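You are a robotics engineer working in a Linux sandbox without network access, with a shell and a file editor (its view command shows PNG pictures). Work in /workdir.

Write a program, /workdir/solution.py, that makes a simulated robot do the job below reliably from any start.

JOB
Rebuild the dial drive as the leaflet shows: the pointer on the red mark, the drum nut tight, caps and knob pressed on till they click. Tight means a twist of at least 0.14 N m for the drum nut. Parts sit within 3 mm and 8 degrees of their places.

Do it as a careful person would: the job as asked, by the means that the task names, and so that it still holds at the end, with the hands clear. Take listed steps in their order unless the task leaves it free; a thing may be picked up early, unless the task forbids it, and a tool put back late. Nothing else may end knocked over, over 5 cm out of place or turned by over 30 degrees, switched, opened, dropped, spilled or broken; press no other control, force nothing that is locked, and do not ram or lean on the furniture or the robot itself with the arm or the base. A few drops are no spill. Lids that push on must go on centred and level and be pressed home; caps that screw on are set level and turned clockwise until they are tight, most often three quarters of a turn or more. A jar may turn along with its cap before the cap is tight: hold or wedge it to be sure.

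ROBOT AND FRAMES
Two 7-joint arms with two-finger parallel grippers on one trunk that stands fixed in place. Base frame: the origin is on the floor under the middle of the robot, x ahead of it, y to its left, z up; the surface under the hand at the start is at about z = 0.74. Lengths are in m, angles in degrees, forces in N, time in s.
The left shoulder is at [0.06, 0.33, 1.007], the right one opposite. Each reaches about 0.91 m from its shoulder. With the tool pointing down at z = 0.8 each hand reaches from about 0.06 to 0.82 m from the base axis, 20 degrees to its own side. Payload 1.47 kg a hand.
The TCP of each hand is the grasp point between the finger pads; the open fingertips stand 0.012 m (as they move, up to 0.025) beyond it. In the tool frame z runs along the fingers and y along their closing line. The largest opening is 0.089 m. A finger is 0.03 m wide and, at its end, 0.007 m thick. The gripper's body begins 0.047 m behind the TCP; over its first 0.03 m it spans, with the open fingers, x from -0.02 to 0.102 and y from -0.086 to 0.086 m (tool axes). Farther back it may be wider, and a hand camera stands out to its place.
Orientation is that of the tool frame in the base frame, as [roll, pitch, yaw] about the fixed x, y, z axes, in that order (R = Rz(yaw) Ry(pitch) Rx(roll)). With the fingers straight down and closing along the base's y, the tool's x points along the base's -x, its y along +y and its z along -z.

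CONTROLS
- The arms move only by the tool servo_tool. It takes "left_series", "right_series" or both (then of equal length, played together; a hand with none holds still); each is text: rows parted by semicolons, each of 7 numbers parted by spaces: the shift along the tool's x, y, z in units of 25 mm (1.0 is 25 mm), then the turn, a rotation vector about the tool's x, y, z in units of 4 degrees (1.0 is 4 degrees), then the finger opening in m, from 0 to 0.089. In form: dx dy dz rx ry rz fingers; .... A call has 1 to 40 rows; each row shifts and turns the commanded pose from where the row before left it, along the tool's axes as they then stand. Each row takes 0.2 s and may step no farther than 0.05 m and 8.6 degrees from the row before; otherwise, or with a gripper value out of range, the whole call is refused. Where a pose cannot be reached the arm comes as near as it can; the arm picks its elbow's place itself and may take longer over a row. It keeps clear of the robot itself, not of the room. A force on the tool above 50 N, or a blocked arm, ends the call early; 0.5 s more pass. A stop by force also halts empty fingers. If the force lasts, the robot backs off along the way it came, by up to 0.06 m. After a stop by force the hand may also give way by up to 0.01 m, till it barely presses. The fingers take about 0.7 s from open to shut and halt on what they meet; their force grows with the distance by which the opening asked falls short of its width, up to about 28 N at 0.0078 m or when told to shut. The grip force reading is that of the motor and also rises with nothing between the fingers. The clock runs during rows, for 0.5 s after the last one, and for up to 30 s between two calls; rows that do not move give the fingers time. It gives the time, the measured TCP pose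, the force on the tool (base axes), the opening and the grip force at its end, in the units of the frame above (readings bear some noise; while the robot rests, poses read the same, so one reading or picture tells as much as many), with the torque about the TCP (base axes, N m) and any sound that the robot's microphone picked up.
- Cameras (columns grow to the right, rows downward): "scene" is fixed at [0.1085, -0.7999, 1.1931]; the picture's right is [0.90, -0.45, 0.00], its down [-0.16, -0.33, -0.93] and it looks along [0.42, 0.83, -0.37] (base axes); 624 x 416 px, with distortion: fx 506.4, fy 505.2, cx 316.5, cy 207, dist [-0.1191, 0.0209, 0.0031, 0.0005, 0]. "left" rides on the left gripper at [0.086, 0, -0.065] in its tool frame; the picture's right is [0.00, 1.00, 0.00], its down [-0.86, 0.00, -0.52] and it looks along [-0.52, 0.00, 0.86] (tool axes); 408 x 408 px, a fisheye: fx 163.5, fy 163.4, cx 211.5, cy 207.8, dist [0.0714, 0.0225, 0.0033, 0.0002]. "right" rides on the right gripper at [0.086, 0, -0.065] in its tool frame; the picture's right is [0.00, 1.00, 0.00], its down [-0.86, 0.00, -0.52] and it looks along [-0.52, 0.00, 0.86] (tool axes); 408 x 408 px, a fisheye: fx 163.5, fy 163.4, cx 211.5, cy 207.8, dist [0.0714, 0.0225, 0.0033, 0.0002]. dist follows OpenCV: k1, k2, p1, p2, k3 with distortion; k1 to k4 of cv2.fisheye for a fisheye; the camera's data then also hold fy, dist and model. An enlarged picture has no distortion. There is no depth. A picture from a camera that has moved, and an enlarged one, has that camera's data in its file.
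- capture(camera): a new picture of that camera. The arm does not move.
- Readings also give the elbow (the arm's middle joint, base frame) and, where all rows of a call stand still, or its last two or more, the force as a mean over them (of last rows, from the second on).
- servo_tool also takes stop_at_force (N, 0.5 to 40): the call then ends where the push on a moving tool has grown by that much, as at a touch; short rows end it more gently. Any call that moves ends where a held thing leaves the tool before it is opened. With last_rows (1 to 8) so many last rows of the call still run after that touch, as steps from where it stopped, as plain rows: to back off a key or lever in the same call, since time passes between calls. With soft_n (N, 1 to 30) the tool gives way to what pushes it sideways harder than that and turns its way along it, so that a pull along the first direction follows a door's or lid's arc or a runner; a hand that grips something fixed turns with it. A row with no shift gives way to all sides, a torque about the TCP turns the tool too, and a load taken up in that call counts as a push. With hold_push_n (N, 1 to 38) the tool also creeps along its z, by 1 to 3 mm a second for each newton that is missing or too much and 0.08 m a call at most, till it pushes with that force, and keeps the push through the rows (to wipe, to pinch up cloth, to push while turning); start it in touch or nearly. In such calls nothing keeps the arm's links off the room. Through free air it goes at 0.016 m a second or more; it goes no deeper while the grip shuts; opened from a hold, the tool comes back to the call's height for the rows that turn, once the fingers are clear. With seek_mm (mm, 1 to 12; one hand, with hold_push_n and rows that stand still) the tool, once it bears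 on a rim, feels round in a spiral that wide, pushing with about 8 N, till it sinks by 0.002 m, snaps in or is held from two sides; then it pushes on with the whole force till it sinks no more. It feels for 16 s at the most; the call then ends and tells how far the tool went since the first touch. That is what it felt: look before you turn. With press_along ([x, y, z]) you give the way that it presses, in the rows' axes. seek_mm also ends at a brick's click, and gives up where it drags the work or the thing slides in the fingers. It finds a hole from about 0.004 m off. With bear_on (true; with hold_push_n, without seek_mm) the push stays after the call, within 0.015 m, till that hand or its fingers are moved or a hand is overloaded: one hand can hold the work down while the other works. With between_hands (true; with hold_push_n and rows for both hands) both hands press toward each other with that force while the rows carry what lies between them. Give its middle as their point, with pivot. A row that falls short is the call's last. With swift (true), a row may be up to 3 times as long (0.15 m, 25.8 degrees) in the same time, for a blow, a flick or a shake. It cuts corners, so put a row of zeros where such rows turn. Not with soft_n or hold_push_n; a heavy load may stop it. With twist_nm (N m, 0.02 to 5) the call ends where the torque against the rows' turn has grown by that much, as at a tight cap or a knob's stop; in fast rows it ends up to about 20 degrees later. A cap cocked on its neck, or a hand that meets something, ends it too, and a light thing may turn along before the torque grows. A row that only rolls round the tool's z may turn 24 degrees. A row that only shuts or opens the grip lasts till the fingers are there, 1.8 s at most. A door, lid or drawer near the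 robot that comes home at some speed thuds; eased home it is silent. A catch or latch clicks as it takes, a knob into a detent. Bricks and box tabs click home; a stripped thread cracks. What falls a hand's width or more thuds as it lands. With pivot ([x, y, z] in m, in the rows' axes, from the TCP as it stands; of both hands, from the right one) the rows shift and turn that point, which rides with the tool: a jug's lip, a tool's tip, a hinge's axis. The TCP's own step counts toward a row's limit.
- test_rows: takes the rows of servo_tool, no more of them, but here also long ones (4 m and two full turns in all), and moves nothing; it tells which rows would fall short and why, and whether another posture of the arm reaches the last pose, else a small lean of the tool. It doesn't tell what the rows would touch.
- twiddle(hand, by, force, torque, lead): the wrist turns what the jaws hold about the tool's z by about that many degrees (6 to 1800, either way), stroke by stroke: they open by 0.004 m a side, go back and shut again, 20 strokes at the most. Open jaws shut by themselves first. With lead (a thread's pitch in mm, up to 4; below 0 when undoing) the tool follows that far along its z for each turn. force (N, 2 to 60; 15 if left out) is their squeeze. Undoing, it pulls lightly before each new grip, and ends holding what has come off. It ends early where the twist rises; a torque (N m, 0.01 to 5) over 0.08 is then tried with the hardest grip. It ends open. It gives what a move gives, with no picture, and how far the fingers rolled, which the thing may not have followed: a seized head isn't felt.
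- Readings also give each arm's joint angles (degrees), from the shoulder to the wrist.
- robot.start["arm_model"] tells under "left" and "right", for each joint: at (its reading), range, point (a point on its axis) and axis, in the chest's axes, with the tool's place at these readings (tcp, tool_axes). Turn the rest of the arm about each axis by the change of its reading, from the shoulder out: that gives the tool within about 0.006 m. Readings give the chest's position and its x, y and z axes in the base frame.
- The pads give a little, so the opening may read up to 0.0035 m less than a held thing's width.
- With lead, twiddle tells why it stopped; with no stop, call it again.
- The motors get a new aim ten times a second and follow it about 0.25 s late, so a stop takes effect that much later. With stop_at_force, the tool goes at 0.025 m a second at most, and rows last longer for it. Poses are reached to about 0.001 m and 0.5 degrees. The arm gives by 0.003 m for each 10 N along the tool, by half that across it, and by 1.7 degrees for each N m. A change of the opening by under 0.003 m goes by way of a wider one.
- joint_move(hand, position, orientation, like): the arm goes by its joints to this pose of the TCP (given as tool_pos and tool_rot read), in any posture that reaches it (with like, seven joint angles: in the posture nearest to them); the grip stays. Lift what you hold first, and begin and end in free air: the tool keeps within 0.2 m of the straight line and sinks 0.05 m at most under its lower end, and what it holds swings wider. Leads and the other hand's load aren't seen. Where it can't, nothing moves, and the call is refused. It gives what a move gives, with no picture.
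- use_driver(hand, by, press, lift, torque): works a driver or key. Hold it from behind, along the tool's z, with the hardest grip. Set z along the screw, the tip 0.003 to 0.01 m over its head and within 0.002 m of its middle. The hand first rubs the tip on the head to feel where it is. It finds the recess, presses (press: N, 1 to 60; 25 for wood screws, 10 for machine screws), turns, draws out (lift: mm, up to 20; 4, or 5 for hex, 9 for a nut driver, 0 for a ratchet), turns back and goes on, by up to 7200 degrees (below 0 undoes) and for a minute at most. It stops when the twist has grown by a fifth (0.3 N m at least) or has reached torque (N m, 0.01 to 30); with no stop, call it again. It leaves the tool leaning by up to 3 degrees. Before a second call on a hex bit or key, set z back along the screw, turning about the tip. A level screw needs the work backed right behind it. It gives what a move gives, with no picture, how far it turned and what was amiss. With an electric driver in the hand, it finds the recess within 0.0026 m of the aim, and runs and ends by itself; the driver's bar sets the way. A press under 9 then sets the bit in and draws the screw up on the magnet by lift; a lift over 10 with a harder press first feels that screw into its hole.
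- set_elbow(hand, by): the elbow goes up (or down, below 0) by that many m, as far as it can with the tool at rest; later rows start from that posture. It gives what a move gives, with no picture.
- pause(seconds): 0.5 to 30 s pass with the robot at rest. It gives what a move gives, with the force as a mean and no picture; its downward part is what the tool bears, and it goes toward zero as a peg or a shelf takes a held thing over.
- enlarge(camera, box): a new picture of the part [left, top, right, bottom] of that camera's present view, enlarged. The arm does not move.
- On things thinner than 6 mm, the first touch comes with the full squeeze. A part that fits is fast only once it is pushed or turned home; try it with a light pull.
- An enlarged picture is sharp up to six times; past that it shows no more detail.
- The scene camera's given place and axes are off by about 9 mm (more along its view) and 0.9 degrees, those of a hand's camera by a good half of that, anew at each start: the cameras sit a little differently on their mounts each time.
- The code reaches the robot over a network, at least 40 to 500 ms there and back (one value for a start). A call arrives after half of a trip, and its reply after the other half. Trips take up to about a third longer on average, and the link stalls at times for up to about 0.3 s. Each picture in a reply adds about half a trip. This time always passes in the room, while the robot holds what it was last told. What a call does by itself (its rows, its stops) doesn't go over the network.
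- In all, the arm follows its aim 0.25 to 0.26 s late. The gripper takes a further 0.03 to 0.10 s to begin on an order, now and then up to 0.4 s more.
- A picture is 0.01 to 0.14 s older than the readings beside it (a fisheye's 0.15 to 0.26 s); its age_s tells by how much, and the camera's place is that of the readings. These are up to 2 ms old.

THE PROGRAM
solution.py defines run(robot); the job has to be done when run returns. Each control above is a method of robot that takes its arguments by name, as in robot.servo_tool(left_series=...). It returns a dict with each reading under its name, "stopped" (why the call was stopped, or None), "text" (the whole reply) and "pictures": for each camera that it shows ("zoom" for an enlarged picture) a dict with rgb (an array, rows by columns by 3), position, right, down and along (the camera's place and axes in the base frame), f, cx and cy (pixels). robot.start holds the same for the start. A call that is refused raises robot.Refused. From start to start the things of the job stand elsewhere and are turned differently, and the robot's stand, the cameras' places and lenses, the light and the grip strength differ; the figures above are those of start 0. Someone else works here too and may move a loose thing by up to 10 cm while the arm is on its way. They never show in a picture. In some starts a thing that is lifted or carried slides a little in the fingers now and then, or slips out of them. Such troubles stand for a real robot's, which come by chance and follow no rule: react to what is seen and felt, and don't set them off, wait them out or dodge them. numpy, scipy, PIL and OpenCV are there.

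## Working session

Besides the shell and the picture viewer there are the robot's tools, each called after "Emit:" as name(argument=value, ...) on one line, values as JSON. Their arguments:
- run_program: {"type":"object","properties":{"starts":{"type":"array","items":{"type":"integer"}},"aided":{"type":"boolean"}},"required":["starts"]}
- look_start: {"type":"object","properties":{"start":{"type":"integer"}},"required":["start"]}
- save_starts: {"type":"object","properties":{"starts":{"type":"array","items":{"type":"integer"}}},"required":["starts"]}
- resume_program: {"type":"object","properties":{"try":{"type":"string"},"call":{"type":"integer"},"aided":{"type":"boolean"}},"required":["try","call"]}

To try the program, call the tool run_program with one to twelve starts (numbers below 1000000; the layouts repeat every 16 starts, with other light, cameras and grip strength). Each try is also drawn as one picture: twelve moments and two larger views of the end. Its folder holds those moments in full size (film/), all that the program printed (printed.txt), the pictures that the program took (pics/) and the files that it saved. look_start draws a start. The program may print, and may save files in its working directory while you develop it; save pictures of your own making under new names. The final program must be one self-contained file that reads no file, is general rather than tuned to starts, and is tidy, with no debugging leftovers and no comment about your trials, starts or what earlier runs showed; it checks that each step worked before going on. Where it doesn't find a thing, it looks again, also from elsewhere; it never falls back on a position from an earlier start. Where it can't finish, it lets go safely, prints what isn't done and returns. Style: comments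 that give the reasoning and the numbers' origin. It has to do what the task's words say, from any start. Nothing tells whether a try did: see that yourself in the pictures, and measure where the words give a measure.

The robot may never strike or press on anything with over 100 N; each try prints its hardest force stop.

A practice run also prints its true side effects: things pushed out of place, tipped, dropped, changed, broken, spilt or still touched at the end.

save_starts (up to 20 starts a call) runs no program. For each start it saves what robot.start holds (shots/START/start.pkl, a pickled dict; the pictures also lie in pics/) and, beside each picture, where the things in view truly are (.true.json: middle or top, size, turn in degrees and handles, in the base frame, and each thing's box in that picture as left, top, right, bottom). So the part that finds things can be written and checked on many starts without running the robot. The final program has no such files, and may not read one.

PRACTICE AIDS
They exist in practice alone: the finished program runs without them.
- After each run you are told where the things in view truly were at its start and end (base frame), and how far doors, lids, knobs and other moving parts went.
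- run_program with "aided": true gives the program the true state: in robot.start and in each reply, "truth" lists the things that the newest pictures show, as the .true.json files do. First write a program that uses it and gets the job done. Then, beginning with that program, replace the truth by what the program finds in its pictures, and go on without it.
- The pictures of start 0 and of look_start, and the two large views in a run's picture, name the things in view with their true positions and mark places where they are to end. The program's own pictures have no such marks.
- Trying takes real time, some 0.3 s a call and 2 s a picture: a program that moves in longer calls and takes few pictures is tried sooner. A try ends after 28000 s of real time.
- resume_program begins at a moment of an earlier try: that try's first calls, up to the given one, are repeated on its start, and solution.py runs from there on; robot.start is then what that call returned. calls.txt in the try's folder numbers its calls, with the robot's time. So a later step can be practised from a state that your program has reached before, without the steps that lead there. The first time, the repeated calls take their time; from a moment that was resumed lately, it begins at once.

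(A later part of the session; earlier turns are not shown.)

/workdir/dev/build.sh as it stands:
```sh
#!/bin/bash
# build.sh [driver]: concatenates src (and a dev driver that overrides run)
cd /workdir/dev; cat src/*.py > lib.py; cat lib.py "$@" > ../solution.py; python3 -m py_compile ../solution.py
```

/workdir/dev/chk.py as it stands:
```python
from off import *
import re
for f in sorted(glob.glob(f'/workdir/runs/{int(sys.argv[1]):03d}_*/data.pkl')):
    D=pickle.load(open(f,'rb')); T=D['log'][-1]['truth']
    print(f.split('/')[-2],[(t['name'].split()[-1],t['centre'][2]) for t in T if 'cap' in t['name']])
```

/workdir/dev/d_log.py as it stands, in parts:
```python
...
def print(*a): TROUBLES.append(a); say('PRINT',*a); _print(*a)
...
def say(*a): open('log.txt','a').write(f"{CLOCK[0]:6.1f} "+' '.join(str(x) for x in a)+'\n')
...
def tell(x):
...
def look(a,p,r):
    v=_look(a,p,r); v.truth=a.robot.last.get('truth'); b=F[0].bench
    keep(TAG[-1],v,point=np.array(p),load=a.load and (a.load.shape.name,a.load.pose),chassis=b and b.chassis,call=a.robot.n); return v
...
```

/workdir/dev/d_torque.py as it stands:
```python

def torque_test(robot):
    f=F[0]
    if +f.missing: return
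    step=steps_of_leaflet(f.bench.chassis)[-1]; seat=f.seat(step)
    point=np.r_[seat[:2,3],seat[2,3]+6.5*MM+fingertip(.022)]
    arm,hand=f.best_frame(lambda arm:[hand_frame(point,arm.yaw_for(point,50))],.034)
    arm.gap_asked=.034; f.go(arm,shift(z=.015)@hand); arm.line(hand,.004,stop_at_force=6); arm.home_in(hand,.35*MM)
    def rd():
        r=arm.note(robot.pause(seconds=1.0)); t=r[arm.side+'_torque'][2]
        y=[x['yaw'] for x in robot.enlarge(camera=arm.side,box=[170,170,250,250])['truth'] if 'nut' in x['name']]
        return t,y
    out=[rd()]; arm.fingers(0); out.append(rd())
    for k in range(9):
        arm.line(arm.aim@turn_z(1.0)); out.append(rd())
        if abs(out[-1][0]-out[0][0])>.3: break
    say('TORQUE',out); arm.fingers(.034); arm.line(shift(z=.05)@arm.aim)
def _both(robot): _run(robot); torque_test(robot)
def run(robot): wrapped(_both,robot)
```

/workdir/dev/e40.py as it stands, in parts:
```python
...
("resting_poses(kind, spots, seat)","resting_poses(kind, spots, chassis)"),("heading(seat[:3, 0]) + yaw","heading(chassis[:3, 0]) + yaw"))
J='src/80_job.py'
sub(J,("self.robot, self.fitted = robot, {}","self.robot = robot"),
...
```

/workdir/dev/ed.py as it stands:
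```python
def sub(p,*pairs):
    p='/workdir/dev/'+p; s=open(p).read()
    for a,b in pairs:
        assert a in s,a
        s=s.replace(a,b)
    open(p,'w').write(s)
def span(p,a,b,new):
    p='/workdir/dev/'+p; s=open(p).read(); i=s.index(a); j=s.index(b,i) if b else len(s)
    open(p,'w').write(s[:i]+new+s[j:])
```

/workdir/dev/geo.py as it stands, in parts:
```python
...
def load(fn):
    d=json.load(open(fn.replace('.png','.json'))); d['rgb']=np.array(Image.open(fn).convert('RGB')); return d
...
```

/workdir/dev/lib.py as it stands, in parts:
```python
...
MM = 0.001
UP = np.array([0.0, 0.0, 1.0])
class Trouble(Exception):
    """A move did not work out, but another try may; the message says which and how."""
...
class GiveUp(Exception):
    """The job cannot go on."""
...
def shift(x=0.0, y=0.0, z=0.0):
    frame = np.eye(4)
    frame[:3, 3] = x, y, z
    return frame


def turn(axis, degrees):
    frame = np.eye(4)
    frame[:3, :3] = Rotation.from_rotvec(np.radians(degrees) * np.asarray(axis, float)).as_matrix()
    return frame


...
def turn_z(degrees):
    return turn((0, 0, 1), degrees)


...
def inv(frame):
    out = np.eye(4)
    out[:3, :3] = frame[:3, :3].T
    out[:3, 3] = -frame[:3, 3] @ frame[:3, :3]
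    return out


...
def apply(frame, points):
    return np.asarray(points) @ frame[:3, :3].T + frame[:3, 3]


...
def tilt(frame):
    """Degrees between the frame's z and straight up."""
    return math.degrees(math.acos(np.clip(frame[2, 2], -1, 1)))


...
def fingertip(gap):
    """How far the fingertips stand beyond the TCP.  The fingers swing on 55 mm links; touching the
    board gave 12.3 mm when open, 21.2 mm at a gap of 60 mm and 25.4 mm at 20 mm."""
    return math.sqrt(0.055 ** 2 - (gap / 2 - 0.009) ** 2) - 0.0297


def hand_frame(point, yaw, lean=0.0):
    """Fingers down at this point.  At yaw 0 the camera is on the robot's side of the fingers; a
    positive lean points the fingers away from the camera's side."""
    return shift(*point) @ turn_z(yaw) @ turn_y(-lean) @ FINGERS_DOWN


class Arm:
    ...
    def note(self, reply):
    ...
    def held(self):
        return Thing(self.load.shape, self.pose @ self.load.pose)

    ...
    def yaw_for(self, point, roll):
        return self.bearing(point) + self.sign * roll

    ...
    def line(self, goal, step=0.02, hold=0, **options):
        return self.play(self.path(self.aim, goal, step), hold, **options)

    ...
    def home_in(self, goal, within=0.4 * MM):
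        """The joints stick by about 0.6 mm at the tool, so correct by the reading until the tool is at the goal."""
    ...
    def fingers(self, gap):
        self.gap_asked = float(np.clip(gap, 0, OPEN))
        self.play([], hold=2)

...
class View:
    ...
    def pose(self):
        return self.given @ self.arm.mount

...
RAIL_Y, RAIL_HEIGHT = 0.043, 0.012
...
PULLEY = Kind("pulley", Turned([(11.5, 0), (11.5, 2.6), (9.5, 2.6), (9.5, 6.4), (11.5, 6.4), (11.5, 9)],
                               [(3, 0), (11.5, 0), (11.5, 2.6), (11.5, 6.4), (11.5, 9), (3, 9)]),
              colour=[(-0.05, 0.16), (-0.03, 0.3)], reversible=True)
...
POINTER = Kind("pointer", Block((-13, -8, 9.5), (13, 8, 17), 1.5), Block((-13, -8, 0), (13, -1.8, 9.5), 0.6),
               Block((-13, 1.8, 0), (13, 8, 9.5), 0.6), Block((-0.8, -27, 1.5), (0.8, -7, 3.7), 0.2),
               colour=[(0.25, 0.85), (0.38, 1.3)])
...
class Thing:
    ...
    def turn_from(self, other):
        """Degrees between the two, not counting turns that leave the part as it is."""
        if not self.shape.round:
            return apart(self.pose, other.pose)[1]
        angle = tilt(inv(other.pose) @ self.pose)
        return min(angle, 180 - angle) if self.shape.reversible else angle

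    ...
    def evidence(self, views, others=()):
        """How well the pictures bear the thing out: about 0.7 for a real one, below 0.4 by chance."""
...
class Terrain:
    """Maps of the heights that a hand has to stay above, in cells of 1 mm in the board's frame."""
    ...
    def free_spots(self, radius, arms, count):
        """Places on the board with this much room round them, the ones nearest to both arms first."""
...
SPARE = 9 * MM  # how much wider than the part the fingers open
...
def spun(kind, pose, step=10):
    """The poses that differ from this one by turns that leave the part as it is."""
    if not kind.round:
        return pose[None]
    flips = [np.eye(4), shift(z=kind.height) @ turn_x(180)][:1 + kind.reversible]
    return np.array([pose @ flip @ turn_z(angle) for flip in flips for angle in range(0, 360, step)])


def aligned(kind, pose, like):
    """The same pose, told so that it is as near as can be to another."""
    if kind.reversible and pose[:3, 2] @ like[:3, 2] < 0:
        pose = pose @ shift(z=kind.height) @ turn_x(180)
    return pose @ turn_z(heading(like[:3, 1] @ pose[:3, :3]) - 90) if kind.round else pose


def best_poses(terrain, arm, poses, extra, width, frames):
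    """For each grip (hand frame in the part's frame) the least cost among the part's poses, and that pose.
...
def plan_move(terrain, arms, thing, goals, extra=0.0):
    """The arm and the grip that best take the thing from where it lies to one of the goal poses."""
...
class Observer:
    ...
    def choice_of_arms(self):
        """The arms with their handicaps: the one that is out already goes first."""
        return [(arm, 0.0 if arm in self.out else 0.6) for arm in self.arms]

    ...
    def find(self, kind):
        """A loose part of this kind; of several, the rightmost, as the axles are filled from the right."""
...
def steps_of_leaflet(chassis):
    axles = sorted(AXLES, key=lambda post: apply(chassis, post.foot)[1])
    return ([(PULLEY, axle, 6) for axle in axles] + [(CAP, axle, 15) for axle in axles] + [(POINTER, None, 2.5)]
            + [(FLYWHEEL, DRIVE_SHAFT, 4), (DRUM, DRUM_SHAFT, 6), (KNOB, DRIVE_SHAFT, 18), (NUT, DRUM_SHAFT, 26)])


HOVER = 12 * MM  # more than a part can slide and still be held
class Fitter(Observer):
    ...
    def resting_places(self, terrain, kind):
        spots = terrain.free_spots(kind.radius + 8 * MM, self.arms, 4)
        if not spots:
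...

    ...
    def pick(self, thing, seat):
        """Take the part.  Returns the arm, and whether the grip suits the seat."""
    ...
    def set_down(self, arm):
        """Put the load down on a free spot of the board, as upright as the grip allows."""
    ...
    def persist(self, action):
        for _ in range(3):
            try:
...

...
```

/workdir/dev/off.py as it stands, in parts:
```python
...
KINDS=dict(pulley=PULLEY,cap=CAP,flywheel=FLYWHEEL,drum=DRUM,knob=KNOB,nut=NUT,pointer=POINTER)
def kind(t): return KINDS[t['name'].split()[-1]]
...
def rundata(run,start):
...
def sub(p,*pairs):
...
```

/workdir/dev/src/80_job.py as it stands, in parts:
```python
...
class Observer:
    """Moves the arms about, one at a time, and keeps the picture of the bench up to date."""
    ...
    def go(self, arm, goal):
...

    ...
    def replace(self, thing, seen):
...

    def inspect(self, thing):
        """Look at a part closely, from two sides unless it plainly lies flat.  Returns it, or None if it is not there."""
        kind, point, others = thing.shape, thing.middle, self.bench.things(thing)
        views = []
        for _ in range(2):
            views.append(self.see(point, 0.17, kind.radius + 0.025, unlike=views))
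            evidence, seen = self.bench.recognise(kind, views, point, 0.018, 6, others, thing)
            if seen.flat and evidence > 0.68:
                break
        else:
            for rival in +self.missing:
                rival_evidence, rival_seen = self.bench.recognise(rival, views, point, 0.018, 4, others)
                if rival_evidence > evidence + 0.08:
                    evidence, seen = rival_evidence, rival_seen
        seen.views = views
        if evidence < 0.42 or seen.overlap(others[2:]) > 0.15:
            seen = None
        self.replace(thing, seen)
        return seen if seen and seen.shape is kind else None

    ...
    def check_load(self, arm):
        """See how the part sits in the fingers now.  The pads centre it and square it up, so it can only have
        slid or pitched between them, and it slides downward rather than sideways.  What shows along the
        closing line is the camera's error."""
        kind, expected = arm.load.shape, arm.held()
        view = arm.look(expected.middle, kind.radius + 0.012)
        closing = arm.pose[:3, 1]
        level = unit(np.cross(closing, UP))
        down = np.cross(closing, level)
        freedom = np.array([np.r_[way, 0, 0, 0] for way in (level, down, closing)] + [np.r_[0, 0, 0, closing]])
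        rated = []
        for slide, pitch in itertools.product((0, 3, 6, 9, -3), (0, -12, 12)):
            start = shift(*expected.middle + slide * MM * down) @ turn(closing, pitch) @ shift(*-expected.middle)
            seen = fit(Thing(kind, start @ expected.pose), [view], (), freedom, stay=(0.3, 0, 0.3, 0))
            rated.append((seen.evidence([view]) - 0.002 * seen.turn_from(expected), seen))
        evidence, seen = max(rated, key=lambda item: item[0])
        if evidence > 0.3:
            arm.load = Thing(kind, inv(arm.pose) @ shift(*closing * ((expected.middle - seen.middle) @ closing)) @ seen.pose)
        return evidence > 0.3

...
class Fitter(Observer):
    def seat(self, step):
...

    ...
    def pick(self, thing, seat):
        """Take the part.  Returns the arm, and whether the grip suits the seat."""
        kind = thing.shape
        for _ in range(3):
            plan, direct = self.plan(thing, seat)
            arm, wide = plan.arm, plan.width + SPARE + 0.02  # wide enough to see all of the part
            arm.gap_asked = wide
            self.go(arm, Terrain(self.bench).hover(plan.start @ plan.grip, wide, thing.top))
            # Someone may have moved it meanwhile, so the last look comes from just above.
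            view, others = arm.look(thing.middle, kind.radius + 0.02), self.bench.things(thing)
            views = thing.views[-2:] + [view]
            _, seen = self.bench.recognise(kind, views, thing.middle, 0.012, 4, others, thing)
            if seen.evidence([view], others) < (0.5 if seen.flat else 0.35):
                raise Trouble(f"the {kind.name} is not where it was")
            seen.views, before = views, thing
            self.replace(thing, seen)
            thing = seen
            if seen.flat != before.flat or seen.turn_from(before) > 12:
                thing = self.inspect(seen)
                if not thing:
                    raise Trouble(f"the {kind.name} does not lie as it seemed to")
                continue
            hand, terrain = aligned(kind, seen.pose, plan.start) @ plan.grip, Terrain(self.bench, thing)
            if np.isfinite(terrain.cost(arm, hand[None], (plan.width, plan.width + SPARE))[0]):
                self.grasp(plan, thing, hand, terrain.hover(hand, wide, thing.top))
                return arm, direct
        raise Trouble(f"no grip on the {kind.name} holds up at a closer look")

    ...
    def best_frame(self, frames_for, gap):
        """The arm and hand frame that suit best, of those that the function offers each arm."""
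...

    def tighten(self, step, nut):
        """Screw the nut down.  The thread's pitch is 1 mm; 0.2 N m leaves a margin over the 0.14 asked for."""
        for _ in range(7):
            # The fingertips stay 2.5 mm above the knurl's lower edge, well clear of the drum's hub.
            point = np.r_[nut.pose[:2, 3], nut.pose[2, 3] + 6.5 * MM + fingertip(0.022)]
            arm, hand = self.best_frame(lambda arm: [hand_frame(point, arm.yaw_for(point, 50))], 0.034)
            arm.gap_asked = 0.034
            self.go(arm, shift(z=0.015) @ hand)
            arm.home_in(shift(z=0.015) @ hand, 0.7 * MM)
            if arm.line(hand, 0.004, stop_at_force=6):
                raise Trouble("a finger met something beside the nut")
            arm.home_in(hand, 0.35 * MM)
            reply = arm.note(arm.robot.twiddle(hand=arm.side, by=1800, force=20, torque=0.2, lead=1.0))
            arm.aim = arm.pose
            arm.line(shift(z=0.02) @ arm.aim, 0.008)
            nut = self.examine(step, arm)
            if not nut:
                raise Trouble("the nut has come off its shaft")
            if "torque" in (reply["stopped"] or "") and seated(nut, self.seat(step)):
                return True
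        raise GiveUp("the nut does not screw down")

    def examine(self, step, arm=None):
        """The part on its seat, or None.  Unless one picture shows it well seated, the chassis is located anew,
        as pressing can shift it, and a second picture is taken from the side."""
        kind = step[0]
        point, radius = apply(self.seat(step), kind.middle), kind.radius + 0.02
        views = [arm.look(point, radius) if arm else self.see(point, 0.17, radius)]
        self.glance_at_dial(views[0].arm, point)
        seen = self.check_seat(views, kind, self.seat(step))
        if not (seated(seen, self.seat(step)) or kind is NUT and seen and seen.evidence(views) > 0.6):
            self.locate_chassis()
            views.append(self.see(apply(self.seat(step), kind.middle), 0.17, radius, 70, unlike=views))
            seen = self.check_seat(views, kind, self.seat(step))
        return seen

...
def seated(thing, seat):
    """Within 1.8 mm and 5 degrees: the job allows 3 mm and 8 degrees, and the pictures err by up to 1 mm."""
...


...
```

View /workdir/pics/m.png

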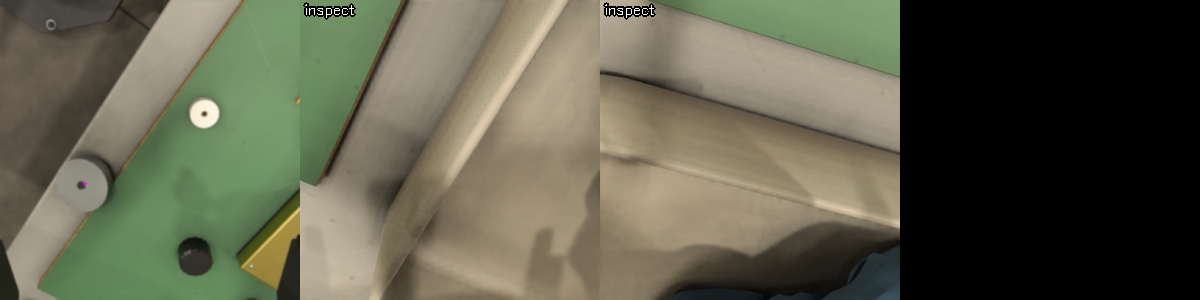

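```bash
cd /workdir/dev; python3 - <<'E'
from ed import *
J='src/80_job.py'
sub(J,("from two sides unless it plainly lies flat.  Returns it, or None if it is not there.","from two sides unless it plainly stands.  Returns it, or None if it is not there."),
("            if seen.flat and evidence > 0.68:","            if seen.standing and evidence > 0.68:"),
("        if evidence < 0.42 or seen.overlap","        if evidence < 0.5 or seen.overlap"),
('''        slid or pitched between them, and it slides downward rather than sideways.  What shows along the
        closing line is the camera's error."""''','''        slid or pitched between them.  What shows along the closing line is the camera's error."""'''),
('''        rated = []
        for slide, pitch in itertools.product((0, 3, 6, 9, -3), (0, -12, 12)):
            start = shift(*expected.middle + slide * MM * down) @ turn(closing, pitch) @ shift(*-expected.middle)
''','''        slides = [way * length * MM for length in (3, 6, 9, 12) for way in (down, level, -level)]
        rated = []
        for slide, pitch in itertools.product([0 * down] + slides, (0, -12, 12)):
            start = shift(*expected.middle + slide) @ turn(closing, pitch) @ shift(*-expected.middle)
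'''),
('''            rated.append((seen.evidence([view]) - 0.002 * seen.turn_from(expected), seen))
''','''            # Of fits that are about as good, the one with the least change is the likeliest.
            change = np.linalg.norm(seen.middle - expected.middle) / (4 * MM) + seen.turn_from(expected) / 5
            rated.append((seen.evidence([view]) - 0.01 * change, seen))
'''),
("        kind = thing.shape\n        for _ in range(3):\n            plan, direct","        kind, confirmed = thing.shape, False\n        for _ in range(4):\n            plan, direct"))
span(J,"            if seen.evidence([view], others) < (0.5 if seen.flat else 0.35):","            hand, terrain = aligned(",'''            # A rim or a shadow can spoil this one view; a part that closer looks have just confirmed needs less.
            plain = seen.evidence([view], others) > (0.5 if seen.flat else 0.35) * (0.6 if confirmed else 1)
            if not plain or seen.flat != thing.flat or seen.turn_from(thing) > 12:
                thing, confirmed = self.inspect(thing), True
                if not thing:
                    raise Trouble(f"the {kind.name} is not where it was")
                continue
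            self.replace(thing, seen)
            thing, seen.views = seen, views
''')
span(J,"    def tighten(self","    def examine(",'''    def tighten(self, step, nut):
        """Screw the nut down its thread of 1 mm pitch.  The twist builds up over the last 30 degrees, and the wrist
        reads it only to 0.05 N m.  So a stop at 0.2 N m shows that the nut is down, and a last pull of 0.3 N m,
        about all that the pads hold, puts it well past the 0.14 asked for."""
        down = False
        for _ in range(9):
            # The fingertips stay 2.5 mm above the knurl's lower edge, well clear of the drum's hub.
            point = np.r_[nut.pose[:2, 3], nut.pose[2, 3] + 6.5 * MM + fingertip(0.022)]
            arm, hand = self.best_frame(lambda arm: [hand_frame(point, arm.yaw_for(point, 50))], 0.034)
            arm.gap_asked = 0.034
            self.go(arm, shift(z=0.015) @ hand)
            arm.home_in(shift(z=0.015) @ hand, 0.7 * MM)
            if arm.line(hand, 0.004, stop_at_force=6):
                raise Trouble("a finger met something beside the nut")
            arm.home_in(hand, 0.35 * MM)
            by, torque = (150, 0.3) if down else (1800, 0.2)
            reply = arm.note(arm.robot.twiddle(hand=arm.side, by=by, force=20, torque=torque, lead=1.0))
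            arm.aim = arm.pose
            arm.line(shift(z=0.02) @ arm.aim, 0.008)
            nut = self.examine(step, arm)
            if not nut:
                raise Trouble("the nut has come off its shaft")
            if down and seated(nut, self.seat(step)):
                return True
            down = "torque" in (reply["stopped"] or "") and seated(nut, self.seat(step))
        raise GiveUp("the nut does not screw down")

''')
sub('d_torque.py',("        arm.line(arm.aim@turn_z(1.0)); out.append(rd())\n        if abs(out[-1][0]-out[0][0])>.3: break\n","        arm.line(arm.aim@turn_z(4.0)); t=arm.reply[arm.side+'_torque'][2]; out.append((t,rd()[1]))\n"))
E
./build.sh d_log.py d_torque.py; cat > t46.py <<'E'
from off import *
import types,re
from multiprocessing import Pool
def one(a):
    run,st=a; D=rundata(run,st); out=[]
    for e in D['log']:
        if e['tag']=='check_load':
            v=e['view']; k=KINDS[e['load'][0]]
            arm=types.SimpleNamespace(pose=e['hand'],load=Thing(k,e['load'][1]),look=lambda p,r:v); arm.held=lambda:Thing(k,arm.pose@arm.load.pose)
            b=arm.held(); t0=time.time(); ok=Observer.check_load(None,arm); h=arm.held()
            tr=min((t for t in e['truth'] if t['name'].split()[-1]==k.name),key=lambda t:np.linalg.norm(h.middle-t['centre']),default=None)
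            if tr is None: continue
            c=apply(h.pose,(0,-.0095,.0085)) if k is POINTER else h.middle
            out.append((run,st,e['t'],k.name,ok,(h.middle-b.middle)*1000,(c-tr['centre'])*1000,min(tilt(h.pose),180-tilt(h.pose)),tr['tilt'],time.time()-t0))
    return out
L=[tuple(map(int,re.findall(r'\d+',f))) for f in sorted(glob.glob(sys.argv[1]))]
with Pool(2) as p: R=sum(p.map(one,L),[])
E_=np.array([r[6] for r in R]); print(len(R),'err sd',E_.std(0),'mean',E_.mean(0),'time',np.mean([r[-1] for r in R]))
for r in R:
    if not r[4] or np.linalg.norm(r[5])>2.5 or np.linalg.norm(r[6][:2])>1.8 or abs(r[7]-min(r[8],180-r[8]))>4: print(*r[:5],r[5].round(1),r[6].round(1),'%.0f'%r[7],r[8])
E
OMP_NUM_THREADS=1 python3 t46.py '/workdir/runs/0[12][09]_*/data.pkl'
```

```text
188 err sd [0.53 0.45 0.52] mean [ 0.15 -0.09 -0.17] time 2.4251928912832383
19 32 171.9 pulley True [ 1.9 -2.8 -1. ] [ 0.  -1.  -0.9] 1 0
19 32 605.4 pointer True [ 0.  0. -0.] [-0.8 -0.6  0.6] 6 0
19 32 814.1 pointer True [0.1 0.  0. ] [-0.3 -0.4  1.1] 6 0
19 37 231.2 pulley True [ 1.2 -1.3 -1.3] [ 1.5 -1.4 -1.5] 1 0
19 45 158.1 pulley True [ 6.3 -7.5 -0. ] [ 0.1 -0.7  1.1] 0 0
19 45 163.6 pulley True [10.3 -3.8 -1.1] [ 1.1 -1.2 -0.8] 1 0
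19 47 212.4 pulley True [ 2.1 -2.3 -1.1] [ 0.6 -0.5 -0. ] 1 0
20 36 282.1 pulley True [-4.6 -3.9  0.4] [-0.9 -1.  -0.6] 10 10
20 36 919.1 nut True [ 1.4 -0.5 -1.6] [ 2.  -0.5 -1.8] 1 0
```

Emit:
run_program(starts=[44,46,32,35,38,39], aided=true)

```text
start 44: the program ran to its end; ended at 918 s after 500 calls; force stops 0; side effects: none; picture: runs/024_start44/film.png
truly, at the start (base frame, m): dial drive chassis middle [0.68, -0.018, 0.781], turned 76.0 degrees; nylon pulley middle [0.47, 0.218, 0.755], turned -15.0 degrees; nylon pulley middle [0.609, 0.193, 0.755], turned -136.0 degrees; nylon pulley middle [0.448, 0.161, 0.755], turned 125.0 degrees; cord drum middle [0.643, -0.219, 0.761], turned 75.0 degrees; zinc flywheel middle [0.399, -0.052, 0.753], turned -134.0 degrees; orange pointer middle [0.475, -0.097, 0.759], turned 61.0 degrees; red axle cap middle [0.528, -0.145, 0.757], turned -56.0 degrees; red axle cap middle [0.529, 0.019, 0.757], turned -41.0 degrees; red axle cap middle [0.547, -0.024, 0.757], turned -68.0 degrees; drum nut middle [0.432, 0.082, 0.757], turned -20.0 degrees; black drive knob middle [0.544, -0.228, 0.761], turned 72.0 degrees; folded blue t-shirt middle [0.584, -0.464, 0.769], turned -89.0 degrees; green job board middle [0.585, -0.015, 0.745], turned -90.0 degrees; folded blue t-shirt middle [0.601, -0.459, 0.749], turned -91.0 degrees
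truly, at the end (base frame, m): dial drive chassis middle [0.68, -0.019, 0.781], turned 76.0 degrees; nylon pulley middle [0.666, 0.101, 0.781], turned -9.0 degrees; nylon pulley middle [0.691, -0.013, 0.781], turned -172.0 degrees; nylon pulley middle [0.61, -0.117, 0.781], turned 53.0 degrees; cord drum middle [0.683, -0.083, 0.787], turned 99.0 degrees; zinc flywheel middle [0.722, 0.045, 0.782], turned -16.0 degrees; orange pointer middle [0.634, -0.065, 0.782], turned 75.0 degrees; red axle cap middle [0.61, -0.116, 0.792], turned -47.0 degrees; red axle cap middle [0.666, 0.101, 0.792], turned -41.0 degrees; red axle cap middle [0.691, -0.013, 0.792], turned -55.0 degrees; drum nut middle [0.683, -0.083, 0.803], turned -67.0 degrees; black drive knob middle [0.722, 0.045, 0.799], turned 112.0 degrees; green job board middle [0.585, -0.015, 0.745], turned -90.0 degrees; dial drive leaflet middle [0.928, 0.073, 0.873], turned -90.0 degrees; folded blue t-shirt middle [0.601, -0.459, 0.749], turned -91.0 degrees; folded blue t-shirt middle [0.584, -0.464, 0.769], turned -89.0 degrees

start 46: the program ran to its end; ended at 1094 s after 569 calls; force stops 0; side effects: none; picture: runs/024_start46/film.png
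truly, at the start (base frame, m): dial drive chassis middle [0.657, -0.046, 0.781], turned 88.0 degrees; nylon pulley middle [0.516, 0.138, 0.755], turned -176.0 degrees; nylon pulley middle [0.481, 0.027, 0.755], turned 63.0 degrees; nylon pulley middle [0.751, 0.194, 0.755], turned -164.0 degrees; cord drum middle [0.79, 0.102, 0.761], turned -5.0 degrees; zinc flywheel middle [0.62, -0.215, 0.758], turned -90.0 degrees; orange pointer middle [0.445, -0.173, 0.748], turned -79.0 degrees; red axle cap middle [0.635, 0.136, 0.757], turned 77.0 degrees; red axle cap middle [0.667, 0.111, 0.757], turned -35.0 degrees; red axle cap middle [0.53, -0.244, 0.757], turned 41.0 degrees; drum nut middle [0.776, -0.124, 0.757], turned 168.0 degrees; black drive knob middle [0.497, -0.165, 0.761], turned -178.0 degrees; green job board middle [0.635, -0.015, 0.745], turned -90.0 degrees; folded blue t-shirt middle [0.634, -0.464, 0.769], turned -89.0 degrees; folded blue t-shirt middle [0.651, -0.459, 0.749], turned -91.0 degrees; blue t-shirt middle [0.672, 0.438, 0.788]
truly, at the end (base frame, m): dial drive chassis middle [0.656, -0.046, 0.781], turned 88.0 degrees; nylon pulley middle [0.665, -0.038, 0.781], turned 161.0 degrees; nylon pulley middle [0.609, -0.156, 0.781], turned 14.0 degrees; nylon pulley middle [0.616, 0.068, 0.781], turned -131.0 degrees; cord drum middle [0.673, -0.108, 0.787], turned -22.0 degrees; zinc flywheel middle [0.683, 0.026, 0.782], turned -14.0 degrees; orange pointer middle [0.621, -0.1, 0.782], turned 88.0 degrees; red axle cap middle [0.617, 0.068, 0.792], turned 76.0 degrees; red axle cap middle [0.665, -0.038, 0.792], turned -124.0 degrees; red axle cap middle [0.61, -0.156, 0.792], turned 51.0 degrees; drum nut middle [0.673, -0.108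, 0.803], turned -138.0 degrees; black drive knob middle [0.683, 0.025, 0.799], turned -151.0 degrees; green job board middle [0.635, -0.015, 0.745], turned -90.0 degrees; dial drive leaflet middle [0.98, -0.043, 0.873], turned -80.0 degrees; folded blue t-shirt middle [0.651, -0.459, 0.749], turned -91.0 degrees; folded blue t-shirt middle [0.634, -0.464, 0.769], turned -89.0 degrees

start 32: the program ran to its end; ended at 1035 s after 552 calls; force stops 0; side effects: none; picture: runs/024_start32/film.png
truly, at the start (base frame, m): dial drive chassis middle [0.68, -0.084, 0.781], turned -95.0 degrees; nylon pulley middle [0.622, 0.16, 0.755], turned -165.0 degrees; nylon pulley middle [0.592, 0.114, 0.755], turned 78.0 degrees; nylon pulley middle [0.442, 0.177, 0.744], turned 123.0 degrees; cord drum middle [0.431, -0.326, 0.761], turned 92.0 degrees; zinc flywheel middle [0.557, -0.259, 0.758], turned -84.0 degrees; orange pointer middle [0.498, 0.084, 0.759], turned 96.0 degrees; red axle cap middle [0.452, -0.074, 0.757], turned 106.0 degrees; red axle cap middle [0.459, -0.152, 0.757], turned 121.0 degrees; red axle cap middle [0.605, -0.356, 0.757], turned 109.0 degrees; drum nut middle [0.426, 0.018, 0.757], turned 176.0 degrees; black drive knob middle [0.545, -0.162, 0.761], turned -26.0 degrees; blue t-shirt middle [0.622, 0.338, 0.788]; wash basket middle [0.6, 0.33, 0.765], turned -180.0 degrees; green job board middle [0.585, -0.115, 0.745], turned -90.0 degrees
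truly, at the end (base frame, m): dial drive chassis middle [0.679, -0.084, 0.781], turned -95.0 degrees; nylon pulley middle [0.669, -0.092, 0.781], turned -110.0 degrees; nylon pulley middle [0.712, -0.2, 0.781], turned 24.0 degrees; nylon pulley middle [0.732, 0.024, 0.781], turned 58.0 degrees; cord drum middle [0.665, -0.021, 0.787], turned 117.0 degrees; zinc flywheel middle [0.648, -0.153, 0.782], turned -78.0 degrees; orange pointer middle [0.718, -0.032, 0.782], turned -95.0 degrees; red axle cap middle [0.732, 0.024, 0.792], turned 109.0 degrees; red axle cap middle [0.67, -0.091, 0.792], turned 129.0 degrees; red axle cap middle [0.712, -0.199, 0.792], turned 124.0 degrees; drum nut middle [0.666, -0.021, 0.803], turned 135.0 degrees; black drive knob middle [0.648, -0.154, 0.799], turned -33.0 degrees; green job board middle [0.585, -0.115, 0.745], turned -90.0 degrees; dial drive leaflet middle [0.889, -0.08, 0.873], turned -97.0 degrees; blue t-shirt middle [0.623, 0.342, 0.788]; wash basket middle [0.601, 0.336, 0.765], turned 179.0 degrees

start 35: the program ran to its end; ended at 1268 s after 554 calls; force stops 0; side effects: none; picture: runs/024_start35/film.png
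truly, at the start (base frame, m): dial drive chassis middle [0.678, -0.016, 0.781], turned 75.0 degrees; nylon pulley middle [0.556, -0.022, 0.755], turned 56.0 degrees; nylon pulley middle [0.624, 0.246, 0.755], turned -37.0 degrees; nylon pulley middle [0.435, 0.188, 0.755], turned -173.0 degrees; cord drum middle [0.722, -0.217, 0.761], turned 108.0 degrees; zinc flywheel middle [0.426, -0.202, 0.758], turned 9.0 degrees; orange pointer middle [0.494, -0.24, 0.759], turned 110.0 degrees; red axle cap middle [0.508, 0.228, 0.757], turned 168.0 degrees; red axle cap middle [0.441, 0.234, 0.757], turned 38.0 degrees; red axle cap middle [0.477, -0.171, 0.757], turned -114.0 degrees; drum nut middle [0.576, -0.221, 0.757], turned 18.0 degrees; black drive knob middle [0.409, -0.09, 0.756], turned 50.0 degrees; folded blue t-shirt middle [0.584, -0.464, 0.769], turned -89.0 degrees; green job board middle [0.585, -0.015, 0.745], turned -90.0 degrees; folded blue t-shirt middle [0.601, -0.459, 0.749], turned -91.0 degrees
truly, at the end (base frame, m): dial drive chassis middle [0.678, -0.016, 0.781], turned 75.0 degrees; nylon pulley middle [0.609, -0.114, 0.781], turned 3.0 degrees; nylon pulley middle [0.665, 0.103, 0.781], turned -40.0 degrees; nylon pulley middle [0.689, -0.011, 0.781], turned 177.0 degrees; cord drum middle [0.681, -0.081, 0.787], turned 122.0 degrees; zinc flywheel middle [0.721, 0.047, 0.782], turned 12.0 degrees; orange pointer middle [0.632, -0.063, 0.782], turned 75.0 degrees; red axle cap middle [0.689, -0.011, 0.792], turned 141.0 degrees; red axle cap middle [0.665, 0.103, 0.792], turned 34.0 degrees; red axle cap middle [0.608, -0.114, 0.792], turned -107.0 degrees; drum nut middle [0.681, -0.081, 0.803], turned -2.0 degrees; black drive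 knob middle [0.721, 0.047, 0.799], turned -166.0 degrees; green job board middle [0.585, -0.014, 0.745], turned -90.0 degrees; dial drive leaflet middle [0.908, 0.074, 0.873], turned -89.0 degrees; folded blue t-shirt middle [0.601, -0.459, 0.749], turned -91.0 degrees; folded blue t-shirt middle [0.584, -0.464, 0.769], turned -89.0 degrees

start 38: the program ran to its end; ended at 1123 s after 622 calls; force stops 0; side effects: none; picture: runs/024_start38/film.png
truly, at the start (base frame, m): dial drive chassis middle [0.52, -0.009, 0.781], turned -92.0 degrees; nylon pulley middle [0.414, -0.031, 0.755], turned -104.0 degrees; nylon pulley middle [0.319, -0.078, 0.755], turned -136.0 degrees; nylon pulley middle [0.617, 0.255, 0.755], turned -141.0 degrees; cord drum middle [0.384, -0.226, 0.761], turned -101.0 degrees; zinc flywheel middle [0.56, -0.191, 0.758], turned 174.0 degrees; orange pointer middle [0.323, 0.005, 0.759], turned -164.0 degrees; red axle cap middle [0.354, 0.197, 0.757], turned 162.0 degrees; red axle cap middle [0.641, 0.103, 0.757], turned 118.0 degrees; red axle cap middle [0.503, 0.229, 0.757], turned 107.0 degrees; drum nut middle [0.388, -0.134, 0.757], turned 94.0 degrees; black drive knob middle [0.617, -0.022, 0.761], turned -105.0 degrees; blue t-shirt middle [0.523, 0.438, 0.788]; wash basket middle [0.5, 0.43, 0.765], turned 180.0 degrees; green job board middle [0.484, -0.008, 0.745], turned -92.0 degrees; yellow duster middle [0.784, 0.393, 0.758]
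truly, at the end (base frame, m): dial drive chassis middle [0.52, -0.009, 0.781], turned -92.0 degrees; nylon pulley middle [0.51, -0.017, 0.781], turned -103.0 degrees; nylon pulley middle [0.558, -0.123, 0.781], turned 173.0 degrees; nylon pulley middle [0.567, 0.101, 0.781], turned -146.0 degrees; cord drum middle [0.503, 0.054, 0.787], turned -83.0 degrees; zinc flywheel middle [0.492, -0.08, 0.782], turned -153.0 degrees; orange pointer middle [0.555, 0.046, 0.782], turned -92.0 degrees; red axle cap middle [0.51, -0.017, 0.792], turned 147.0 degrees; red axle cap middle [0.567, 0.101, 0.792], turned 99.0 degrees; drum nut middle [0.503, 0.053, 0.803], turned 72.0 degrees; black drive knob middle [0.492, -0.08, 0.799], turned -108.0 degrees; green job board middle [0.484, -0.008, 0.745], turned -92.0 degrees; dial drive leaflet middle [0.816, -0.006, 0.873], turned -99.0 degrees; screening can middle [0.47, -0.69, 0.796], turned -90.0 degrees; folded blue t-shirt middle [0.484, -0.464, 0.769], turned -89.0 degrees; screening can middle [0.47, -0.76, 0.796], turned -90.0 degrees
pointer: the left arm was halted (stopped in row 14 (left hand): the held thing left the tool; the commanded pose is now the measured one); looking again
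flywheel: the right arm was halted (stopped in row 1 (right hand): the held thing left the tool; the commanded pose is now the measured one); looking again

start 39: the program ran to its end; ended at 1021 s after 534 calls; force stops 0; side effects: none; picture: runs/024_start39/film.png
truly, at the start (base frame, m): dial drive chassis middle [0.533, -0.158, 0.781], turned -91.0 degrees; nylon pulley middle [0.496, 0.024, 0.755], turned 142.0 degrees; nylon pulley middle [0.531, 0.108, 0.755], turned 143.0 degrees; nylon pulley middle [0.624, -0.165, 0.755], turned 180.0 degrees; cord drum middle [0.529, -0.348, 0.761], turned -165.0 degrees; zinc flywheel middle [0.376, -0.268, 0.758], turned -176.0 degrees; orange pointer middle [0.424, -0.358, 0.759], turned 161.0 degrees; red axle cap middle [0.447, -0.102, 0.757], turned 13.0 degrees; red axle cap middle [0.373, -0.038, 0.757], turned -55.0 degrees; red axle cap middle [0.58, 0.055, 0.757], turned 177.0 degrees; drum nut middle [0.297, -0.232, 0.746], turned 118.0 degrees; black drive knob middle [0.623, -0.297, 0.761], turned 78.0 degrees; green job board middle [0.497, -0.157, 0.745], turned -91.0 degrees; folded blue t-shirt middle [0.484, -0.614, 0.769], turned -89.0 degrees; folded blue t-shirt middle [0.501, -0.609, 0.749], turned -91.0 degrees; blue t-shirt middle [0.522, 0.288, 0.788]
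truly, at the end (base frame, m): dial drive chassis middle [0.533, -0.158, 0.781], turned -91.0 degrees; nylon pulley middle [0.524, -0.165, 0.781], turned 126.0 degrees; nylon pulley middle [0.577, -0.046, 0.781], turned 95.0 degrees; nylon pulley middle [0.573, -0.27, 0.781], turned 124.0 degrees; cord drum middle [0.515, -0.095, 0.787], turned -130.0 degrees; zinc flywheel middle [0.506, -0.229, 0.782], turned -176.0 degrees; orange pointer middle [0.567, -0.104, 0.782], turned -91.0 degrees; red axle cap middle [0.573, -0.27, 0.792], turned -24.0 degrees; red axle cap middle [0.523, -0.165, 0.792], turned -79.0 degrees; red axle cap middle [0.578, -0.046, 0.792], turned -153.0 degrees; drum nut middle [0.515, -0.095, 0.803], turned 75.0 degrees; black drive knob middle [0.506, -0.229, 0.799], turned 78.0 degrees; green job board middle [0.497, -0.157, 0.745], turned -91.0 degrees; dial drive leaflet middle [0.842, -0.164, 0.873], turned -86.0 degrees; folded blue t-shirt middle [0.484, -0.614, 0.769], turned -89.0 degrees; folded blue t-shirt middle [0.501, -0.609, 0.749], turned -91.0 degrees
cap: the cap is not where it was; looking again
```

```bash
cd /workdir; for f in runs/024*/log.txt; do echo $f; grep -h "TORQUE\|END\|rolled\|PRINT" $f | cut -c1-250 | sed 's/the twist at the wrist rose to the torque asked for/T/'; done; cd dev; python3 chk.py 24
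```

```text
runs/024_start32/log.txt
 848.9 TEXT ['fingers rolled: 1210.0', 'strokes: 7'] [0.01, 0.01, -0.02]
 926.7 TEXT ['fingers rolled: 967.0', 'strokes: 7', 'stopped: T'] [0.04, 0.01, 0.02]
 961.7 TEXT ['fingers rolled: 150.0', 'strokes: 3'] [-0.03, 0.0, 0.01]
1031.3 TORQUE [(0.0, [137.0]), (0.01, [137.0]), (0.13, [137.0]), (0.2, [136.0]), (0.21, [136.0]), (0.2, [136.0]), (0.17, [136.0]), (0.1, [135.0]), (0.08, [135.0]), (0.03, [135.0]), (0.14, [135.0])]
1034.5 END cpu 169 rss 295
runs/024_start35/log.txt
1041.9 TEXT ['fingers rolled: 1210.0', 'strokes: 7'] [0.01, 0.0, -0.02]
1129.9 TEXT ['fingers rolled: 971.0', 'strokes: 7', 'stopped: T'] [-0.01, 0.0, -0.05]
1169.6 TEXT ['fingers rolled: 150.0', 'strokes: 3'] [-0.01, -0.01, 0.0]
1261.8 TORQUE [(0.02, [0.0]), (0.0, [0.0]), (0.13, [0.0]), (0.13, [0.0]), (0.1, [0.0]), (0.06, [0.0]), (0.24, [-1.0]), (0.21, [-1.0]), (0.18, [-1.0]), (0.17, [-2.0]), (0.15, [-2.0])]
1267.3 END cpu 178 rss 307
runs/024_start38/log.txt
 435.1 PRINT pointer: the left arm was halted (stopped in row 14 (left hand): the held thing left the tool; the commanded pose is now the measured one); looking again
 590.6 PRINT flywheel: the right arm was halted (stopped in row 1 (right hand): the held thing left the tool; the commanded pose is now the measured one); looking again
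 936.4 TEXT ['fingers rolled: 1210.0', 'strokes: 7'] [0.01, -0.02, 0.01]
1017.5 TEXT ['fingers rolled: 956.0', 'strokes: 7', 'stopped: T'] [-0.04, -0.02, -0.05]
1051.5 TEXT ['fingers rolled: 150.0', 'strokes: 3'] [0.03, 0.01, 0.01]
1120.1 TORQUE [(0.02, [74.0]), (-0.03, [74.0]), (0.16, [74.0]), (0.13, [73.0]), (0.05, [73.0]), (0.04, [73.0]), (0.17, [73.0]), (0.26, [73.0]), (0.28, [72.0]), (0.15, [72.0]), (0.18, [72.0])]
1122.8 END cpu 206 rss 349
runs/024_start39/log.txt
 364.7 PRINT cap: the cap is not where it was; looking again
 802.1 TEXT ['fingers rolled: 1210.0', 'strokes: 7'] [-0.03, 0.01, 0.0]
 881.0 TEXT ['fingers rolled: 1011.0', 'strokes: 7'] [-0.03, 0.0, 0.02]
 911.1 TEXT ['fingers rolled: 2.0', 'strokes: 2', 'stopped: T'] [0.01, 0.0, 0.0]
 935.0 TEXT ['fingers rolled: 150.0', 'strokes: 3'] [0.02, 0.0, 0.02]
1018.6 TORQUE [(-0.03, [76.0]), (-0.05, [76.0]), (0.06, [76.0]), (0.15, [76.0]), (0.23, [75.0]), (0.19, [75.0]), (0.11, [75.0]), (0.06, [75.0]), (0.06, [75.0]), (-0.03, [75.0]), (0.1, [75.0])]
1021.4 END cpu 183 rss 325
runs/024_start44/log.txt
 748.0 TEXT ['fingers rolled: 1210.0', 'strokes: 7'] [-0.01, 0.01, 0.0]
 827.6 TEXT ['fingers rolled: 971.0', 'strokes: 7', 'stopped: T'] [-0.04, -0.02, -0.02]
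 849.6 TEXT ['fingers rolled: 150.0', 'strokes: 2'] [0.0, 0.01, 0.03]
 915.8 TORQUE [(-0.08, [-66.0]), (0.02, [-66.0]), (0.14, [-66.0]), (0.11, [-66.0]), (0.1, [-66.0]), (0.05, [-66.0]), (0.06, [-66.0]), (0.2, [-66.0]), (0.25, [-67.0]), (0.25, [-67.0]), (0.13, [-67.0])]
 918.2 END cpu 174 rss 308
runs/024_start46/log.txt
 881.4 TEXT ['fingers rolled: 1200.0', 'strokes: 7'] [-0.02, 0.02, -0.02]
 964.2 TEXT ['fingers rolled: 1027.0', 'strokes: 7'] [0.0, -0.01, 0.0]
 998.2 TEXT ['fingers rolled: 2.0', 'strokes: 2', 'stopped: T'] [0.01, -0.02, 0.02]
1020.8 TEXT ['fingers rolled: 150.0', 'strokes: 2'] [0.0, 0.0, 0.0]
1090.2 TORQUE [(-0.03, [-137.0]), (-0.02, [-137.0]), (0.14, [-137.0]), (0.22, [-138.0]), (0.14, [-138.0]), (0.11, [-138.0]), (0.05, [-138.0]), (0.06, [-138.0]), (-0.04, [-138.0]), (0.12, [-138.0]), (0.11, [-138.0])]
1093.8 END cpu 172 rss 301
024_start32 [('cap', 0.792), ('cap', 0.792), ('cap', 0.792)]
024_start35 [('cap', 0.792), ('cap', 0.792), ('cap', 0.792)]
024_start38 [('cap', 0.792), ('cap', 0.792), ('cap', 0.792)]
024_start39 [('cap', 0.792), ('cap', 0.792), ('cap', 0.792)]
024_start44 [('cap', 0.792), ('cap', 0.792), ('cap', 0.792)]
024_start46 [('cap', 0.792), ('cap', 0.792), ('cap', 0.792)]
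```

```bash
cd /workdir/dev; cat > d_drop.py <<'E'

MODE='drop'
LIMIT=4200; MAXT=60
RNG=[None]; FORCED=[None]
_do=Fitter.do; _plan=Fitter.plan; _rp=Fitter.resting_places; _pick=Fitter.pick
def rp(s,terrain,kind):
    if FORCED[0] is None: return _rp(s,terrain,kind)
    spots=terrain.free_spots(kind.radius+8*MM,s.arms,4); P=[]
    for lean in FORCED[0]:
      for ax in ((0,1,0),(0,-1,0)):
        L=turn(ax,lean)@shift(*-kind.middle); low=apply(L,kind.surface)[:,2].min()
        P+=[shift(*sp-low*UP)@turn_z(y)@L for sp in spots for y in range(0,360,20)]
    return np.array(P),np.repeat(2.*np.arange(len(FORCED[0])),len(P)//len(FORCED[0]))
def plan(s,th,seat):
    if FORCED[0] is None: return _plan(s,th,seat)
    T=Terrain(s.bench,th); p=plan_move(T,s.choice_of_arms(),th,*s.resting_places(T,th.shape)); say('forced',tell(p))
    if p.arm is None: raise Trouble('dev: no forced plan')
    return p,False
Fitter.plan=plan; Fitter.resting_places=rp
class Skip(BaseException): pass
N0=[None]
_p2=print
def print(*a):
    _p2(*a)
    if N0[0] is not None and len(TROUBLES)-N0[0]>3: raise Skip()
def truth_near(s,arm,kind,p):
    arm.look(p,.1); T=[t for t in s.robot.last['truth'] if t['name'].split()[-1]==kind.name]
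    return [(((np.array(t['centre'])-s.bench.chassis[:3,3])@s.bench.chassis[:3,:3]*1000).round().tolist(),t['tilt']) for t in T if np.linalg.norm(np.array(t['centre'])-p)<.12]
def scramble(s,step):
    kind=step[0]; R=RNG[0]
    if MODE=='drop':
        for _ in range(3):
            arm,direct=s.pick(s.find(kind),s.seat(step))
            if direct: break
            s.set_down(arm)
        else: return
        a=R.uniform(0,6.28); r=R.choice([.004,.008,.015,.03]); off=shift(r*np.cos(a),r*np.sin(a))
        entry=(step[1].top if step[1] else RAIL_HEIGHT)-step[2]*MM
        cost,pose=best_poses(Terrain(s.bench),arm,spun(kind,s.seat(step)),0.,arm.width,inv(arm.load.pose)[None])
        s.go(arm,off@shift(z=max(entry,.03-step[2]*MM)+HOVER+.004)@pose[0]@inv(arm.load.pose))
        arm.fingers(arm.width+SPARE); arm.load=None; arm.line(shift(z=.05)@arm.aim,hold=5)
        say('SCRAMBLED',kind.name,truth_near(s,arm,kind,s.seat(step)[:3,3]))
    else:
        goal=R.choice([90,180]) if not kind.reversible else 90
        th=s.find(kind)
        for leans in ([90,80],[180,168,156])[:1+(goal==180)]:
            FORCED[0]=leans
            try: arm,_=s.pick(th,s.seat(step)); s.set_down(arm)
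            finally: FORCED[0]=None
            p=s.bench.loose[-1].middle; th=s.inspect(s.bench.loose[-1])
            say('SCRAMBLED',kind.name,leans[0],tell(th),truth_near(s,s.out[0],kind,p))
            if not th: break
def do(s,step,in_doubt=False):
    if in_doubt: return _do(s,step,True)
    if RNG[0] is None: RNG[0]=np.random.default_rng(int(abs(s.robot.start['left_tool_pos'][0])*1e4))
    if MODE=='drop' or step[0] is not PULLEY:
        try: scramble(s,step)
        except (Trouble,GiveUp) as e: say('scramble failed',repr(e))
    N0[0]=len(TROUBLES); t0=CLOCK[0]
    try: _do(s,step,MODE=='drop' or step[0] is not PULLEY); say('RESULT',step[0].name,'ok','%.0fs'%(CLOCK[0]-t0),len(TROUBLES)-N0[0])
    except (Skip,GiveUp) as e:
        say('RESULT',step[0].name,'FAILED',repr(e)); N0[0]=None; s.missing[step[0]]-=1; s.persist(s.free_hands)
    N0[0]=None
Fitter.do=do
Fitter.tighten=lambda s,step,nut:True
_rebuild=Fitter.rebuild
def rebuild(s):
    s.persist(s.get_bearings); s.persist(s.survey)
    for step in steps_of_leaflet(s.bench.chassis): s.do(step)
Fitter.rebuild=rebuild
E
./build.sh d_log.py d_drop.py
```

```text
(no output)
```

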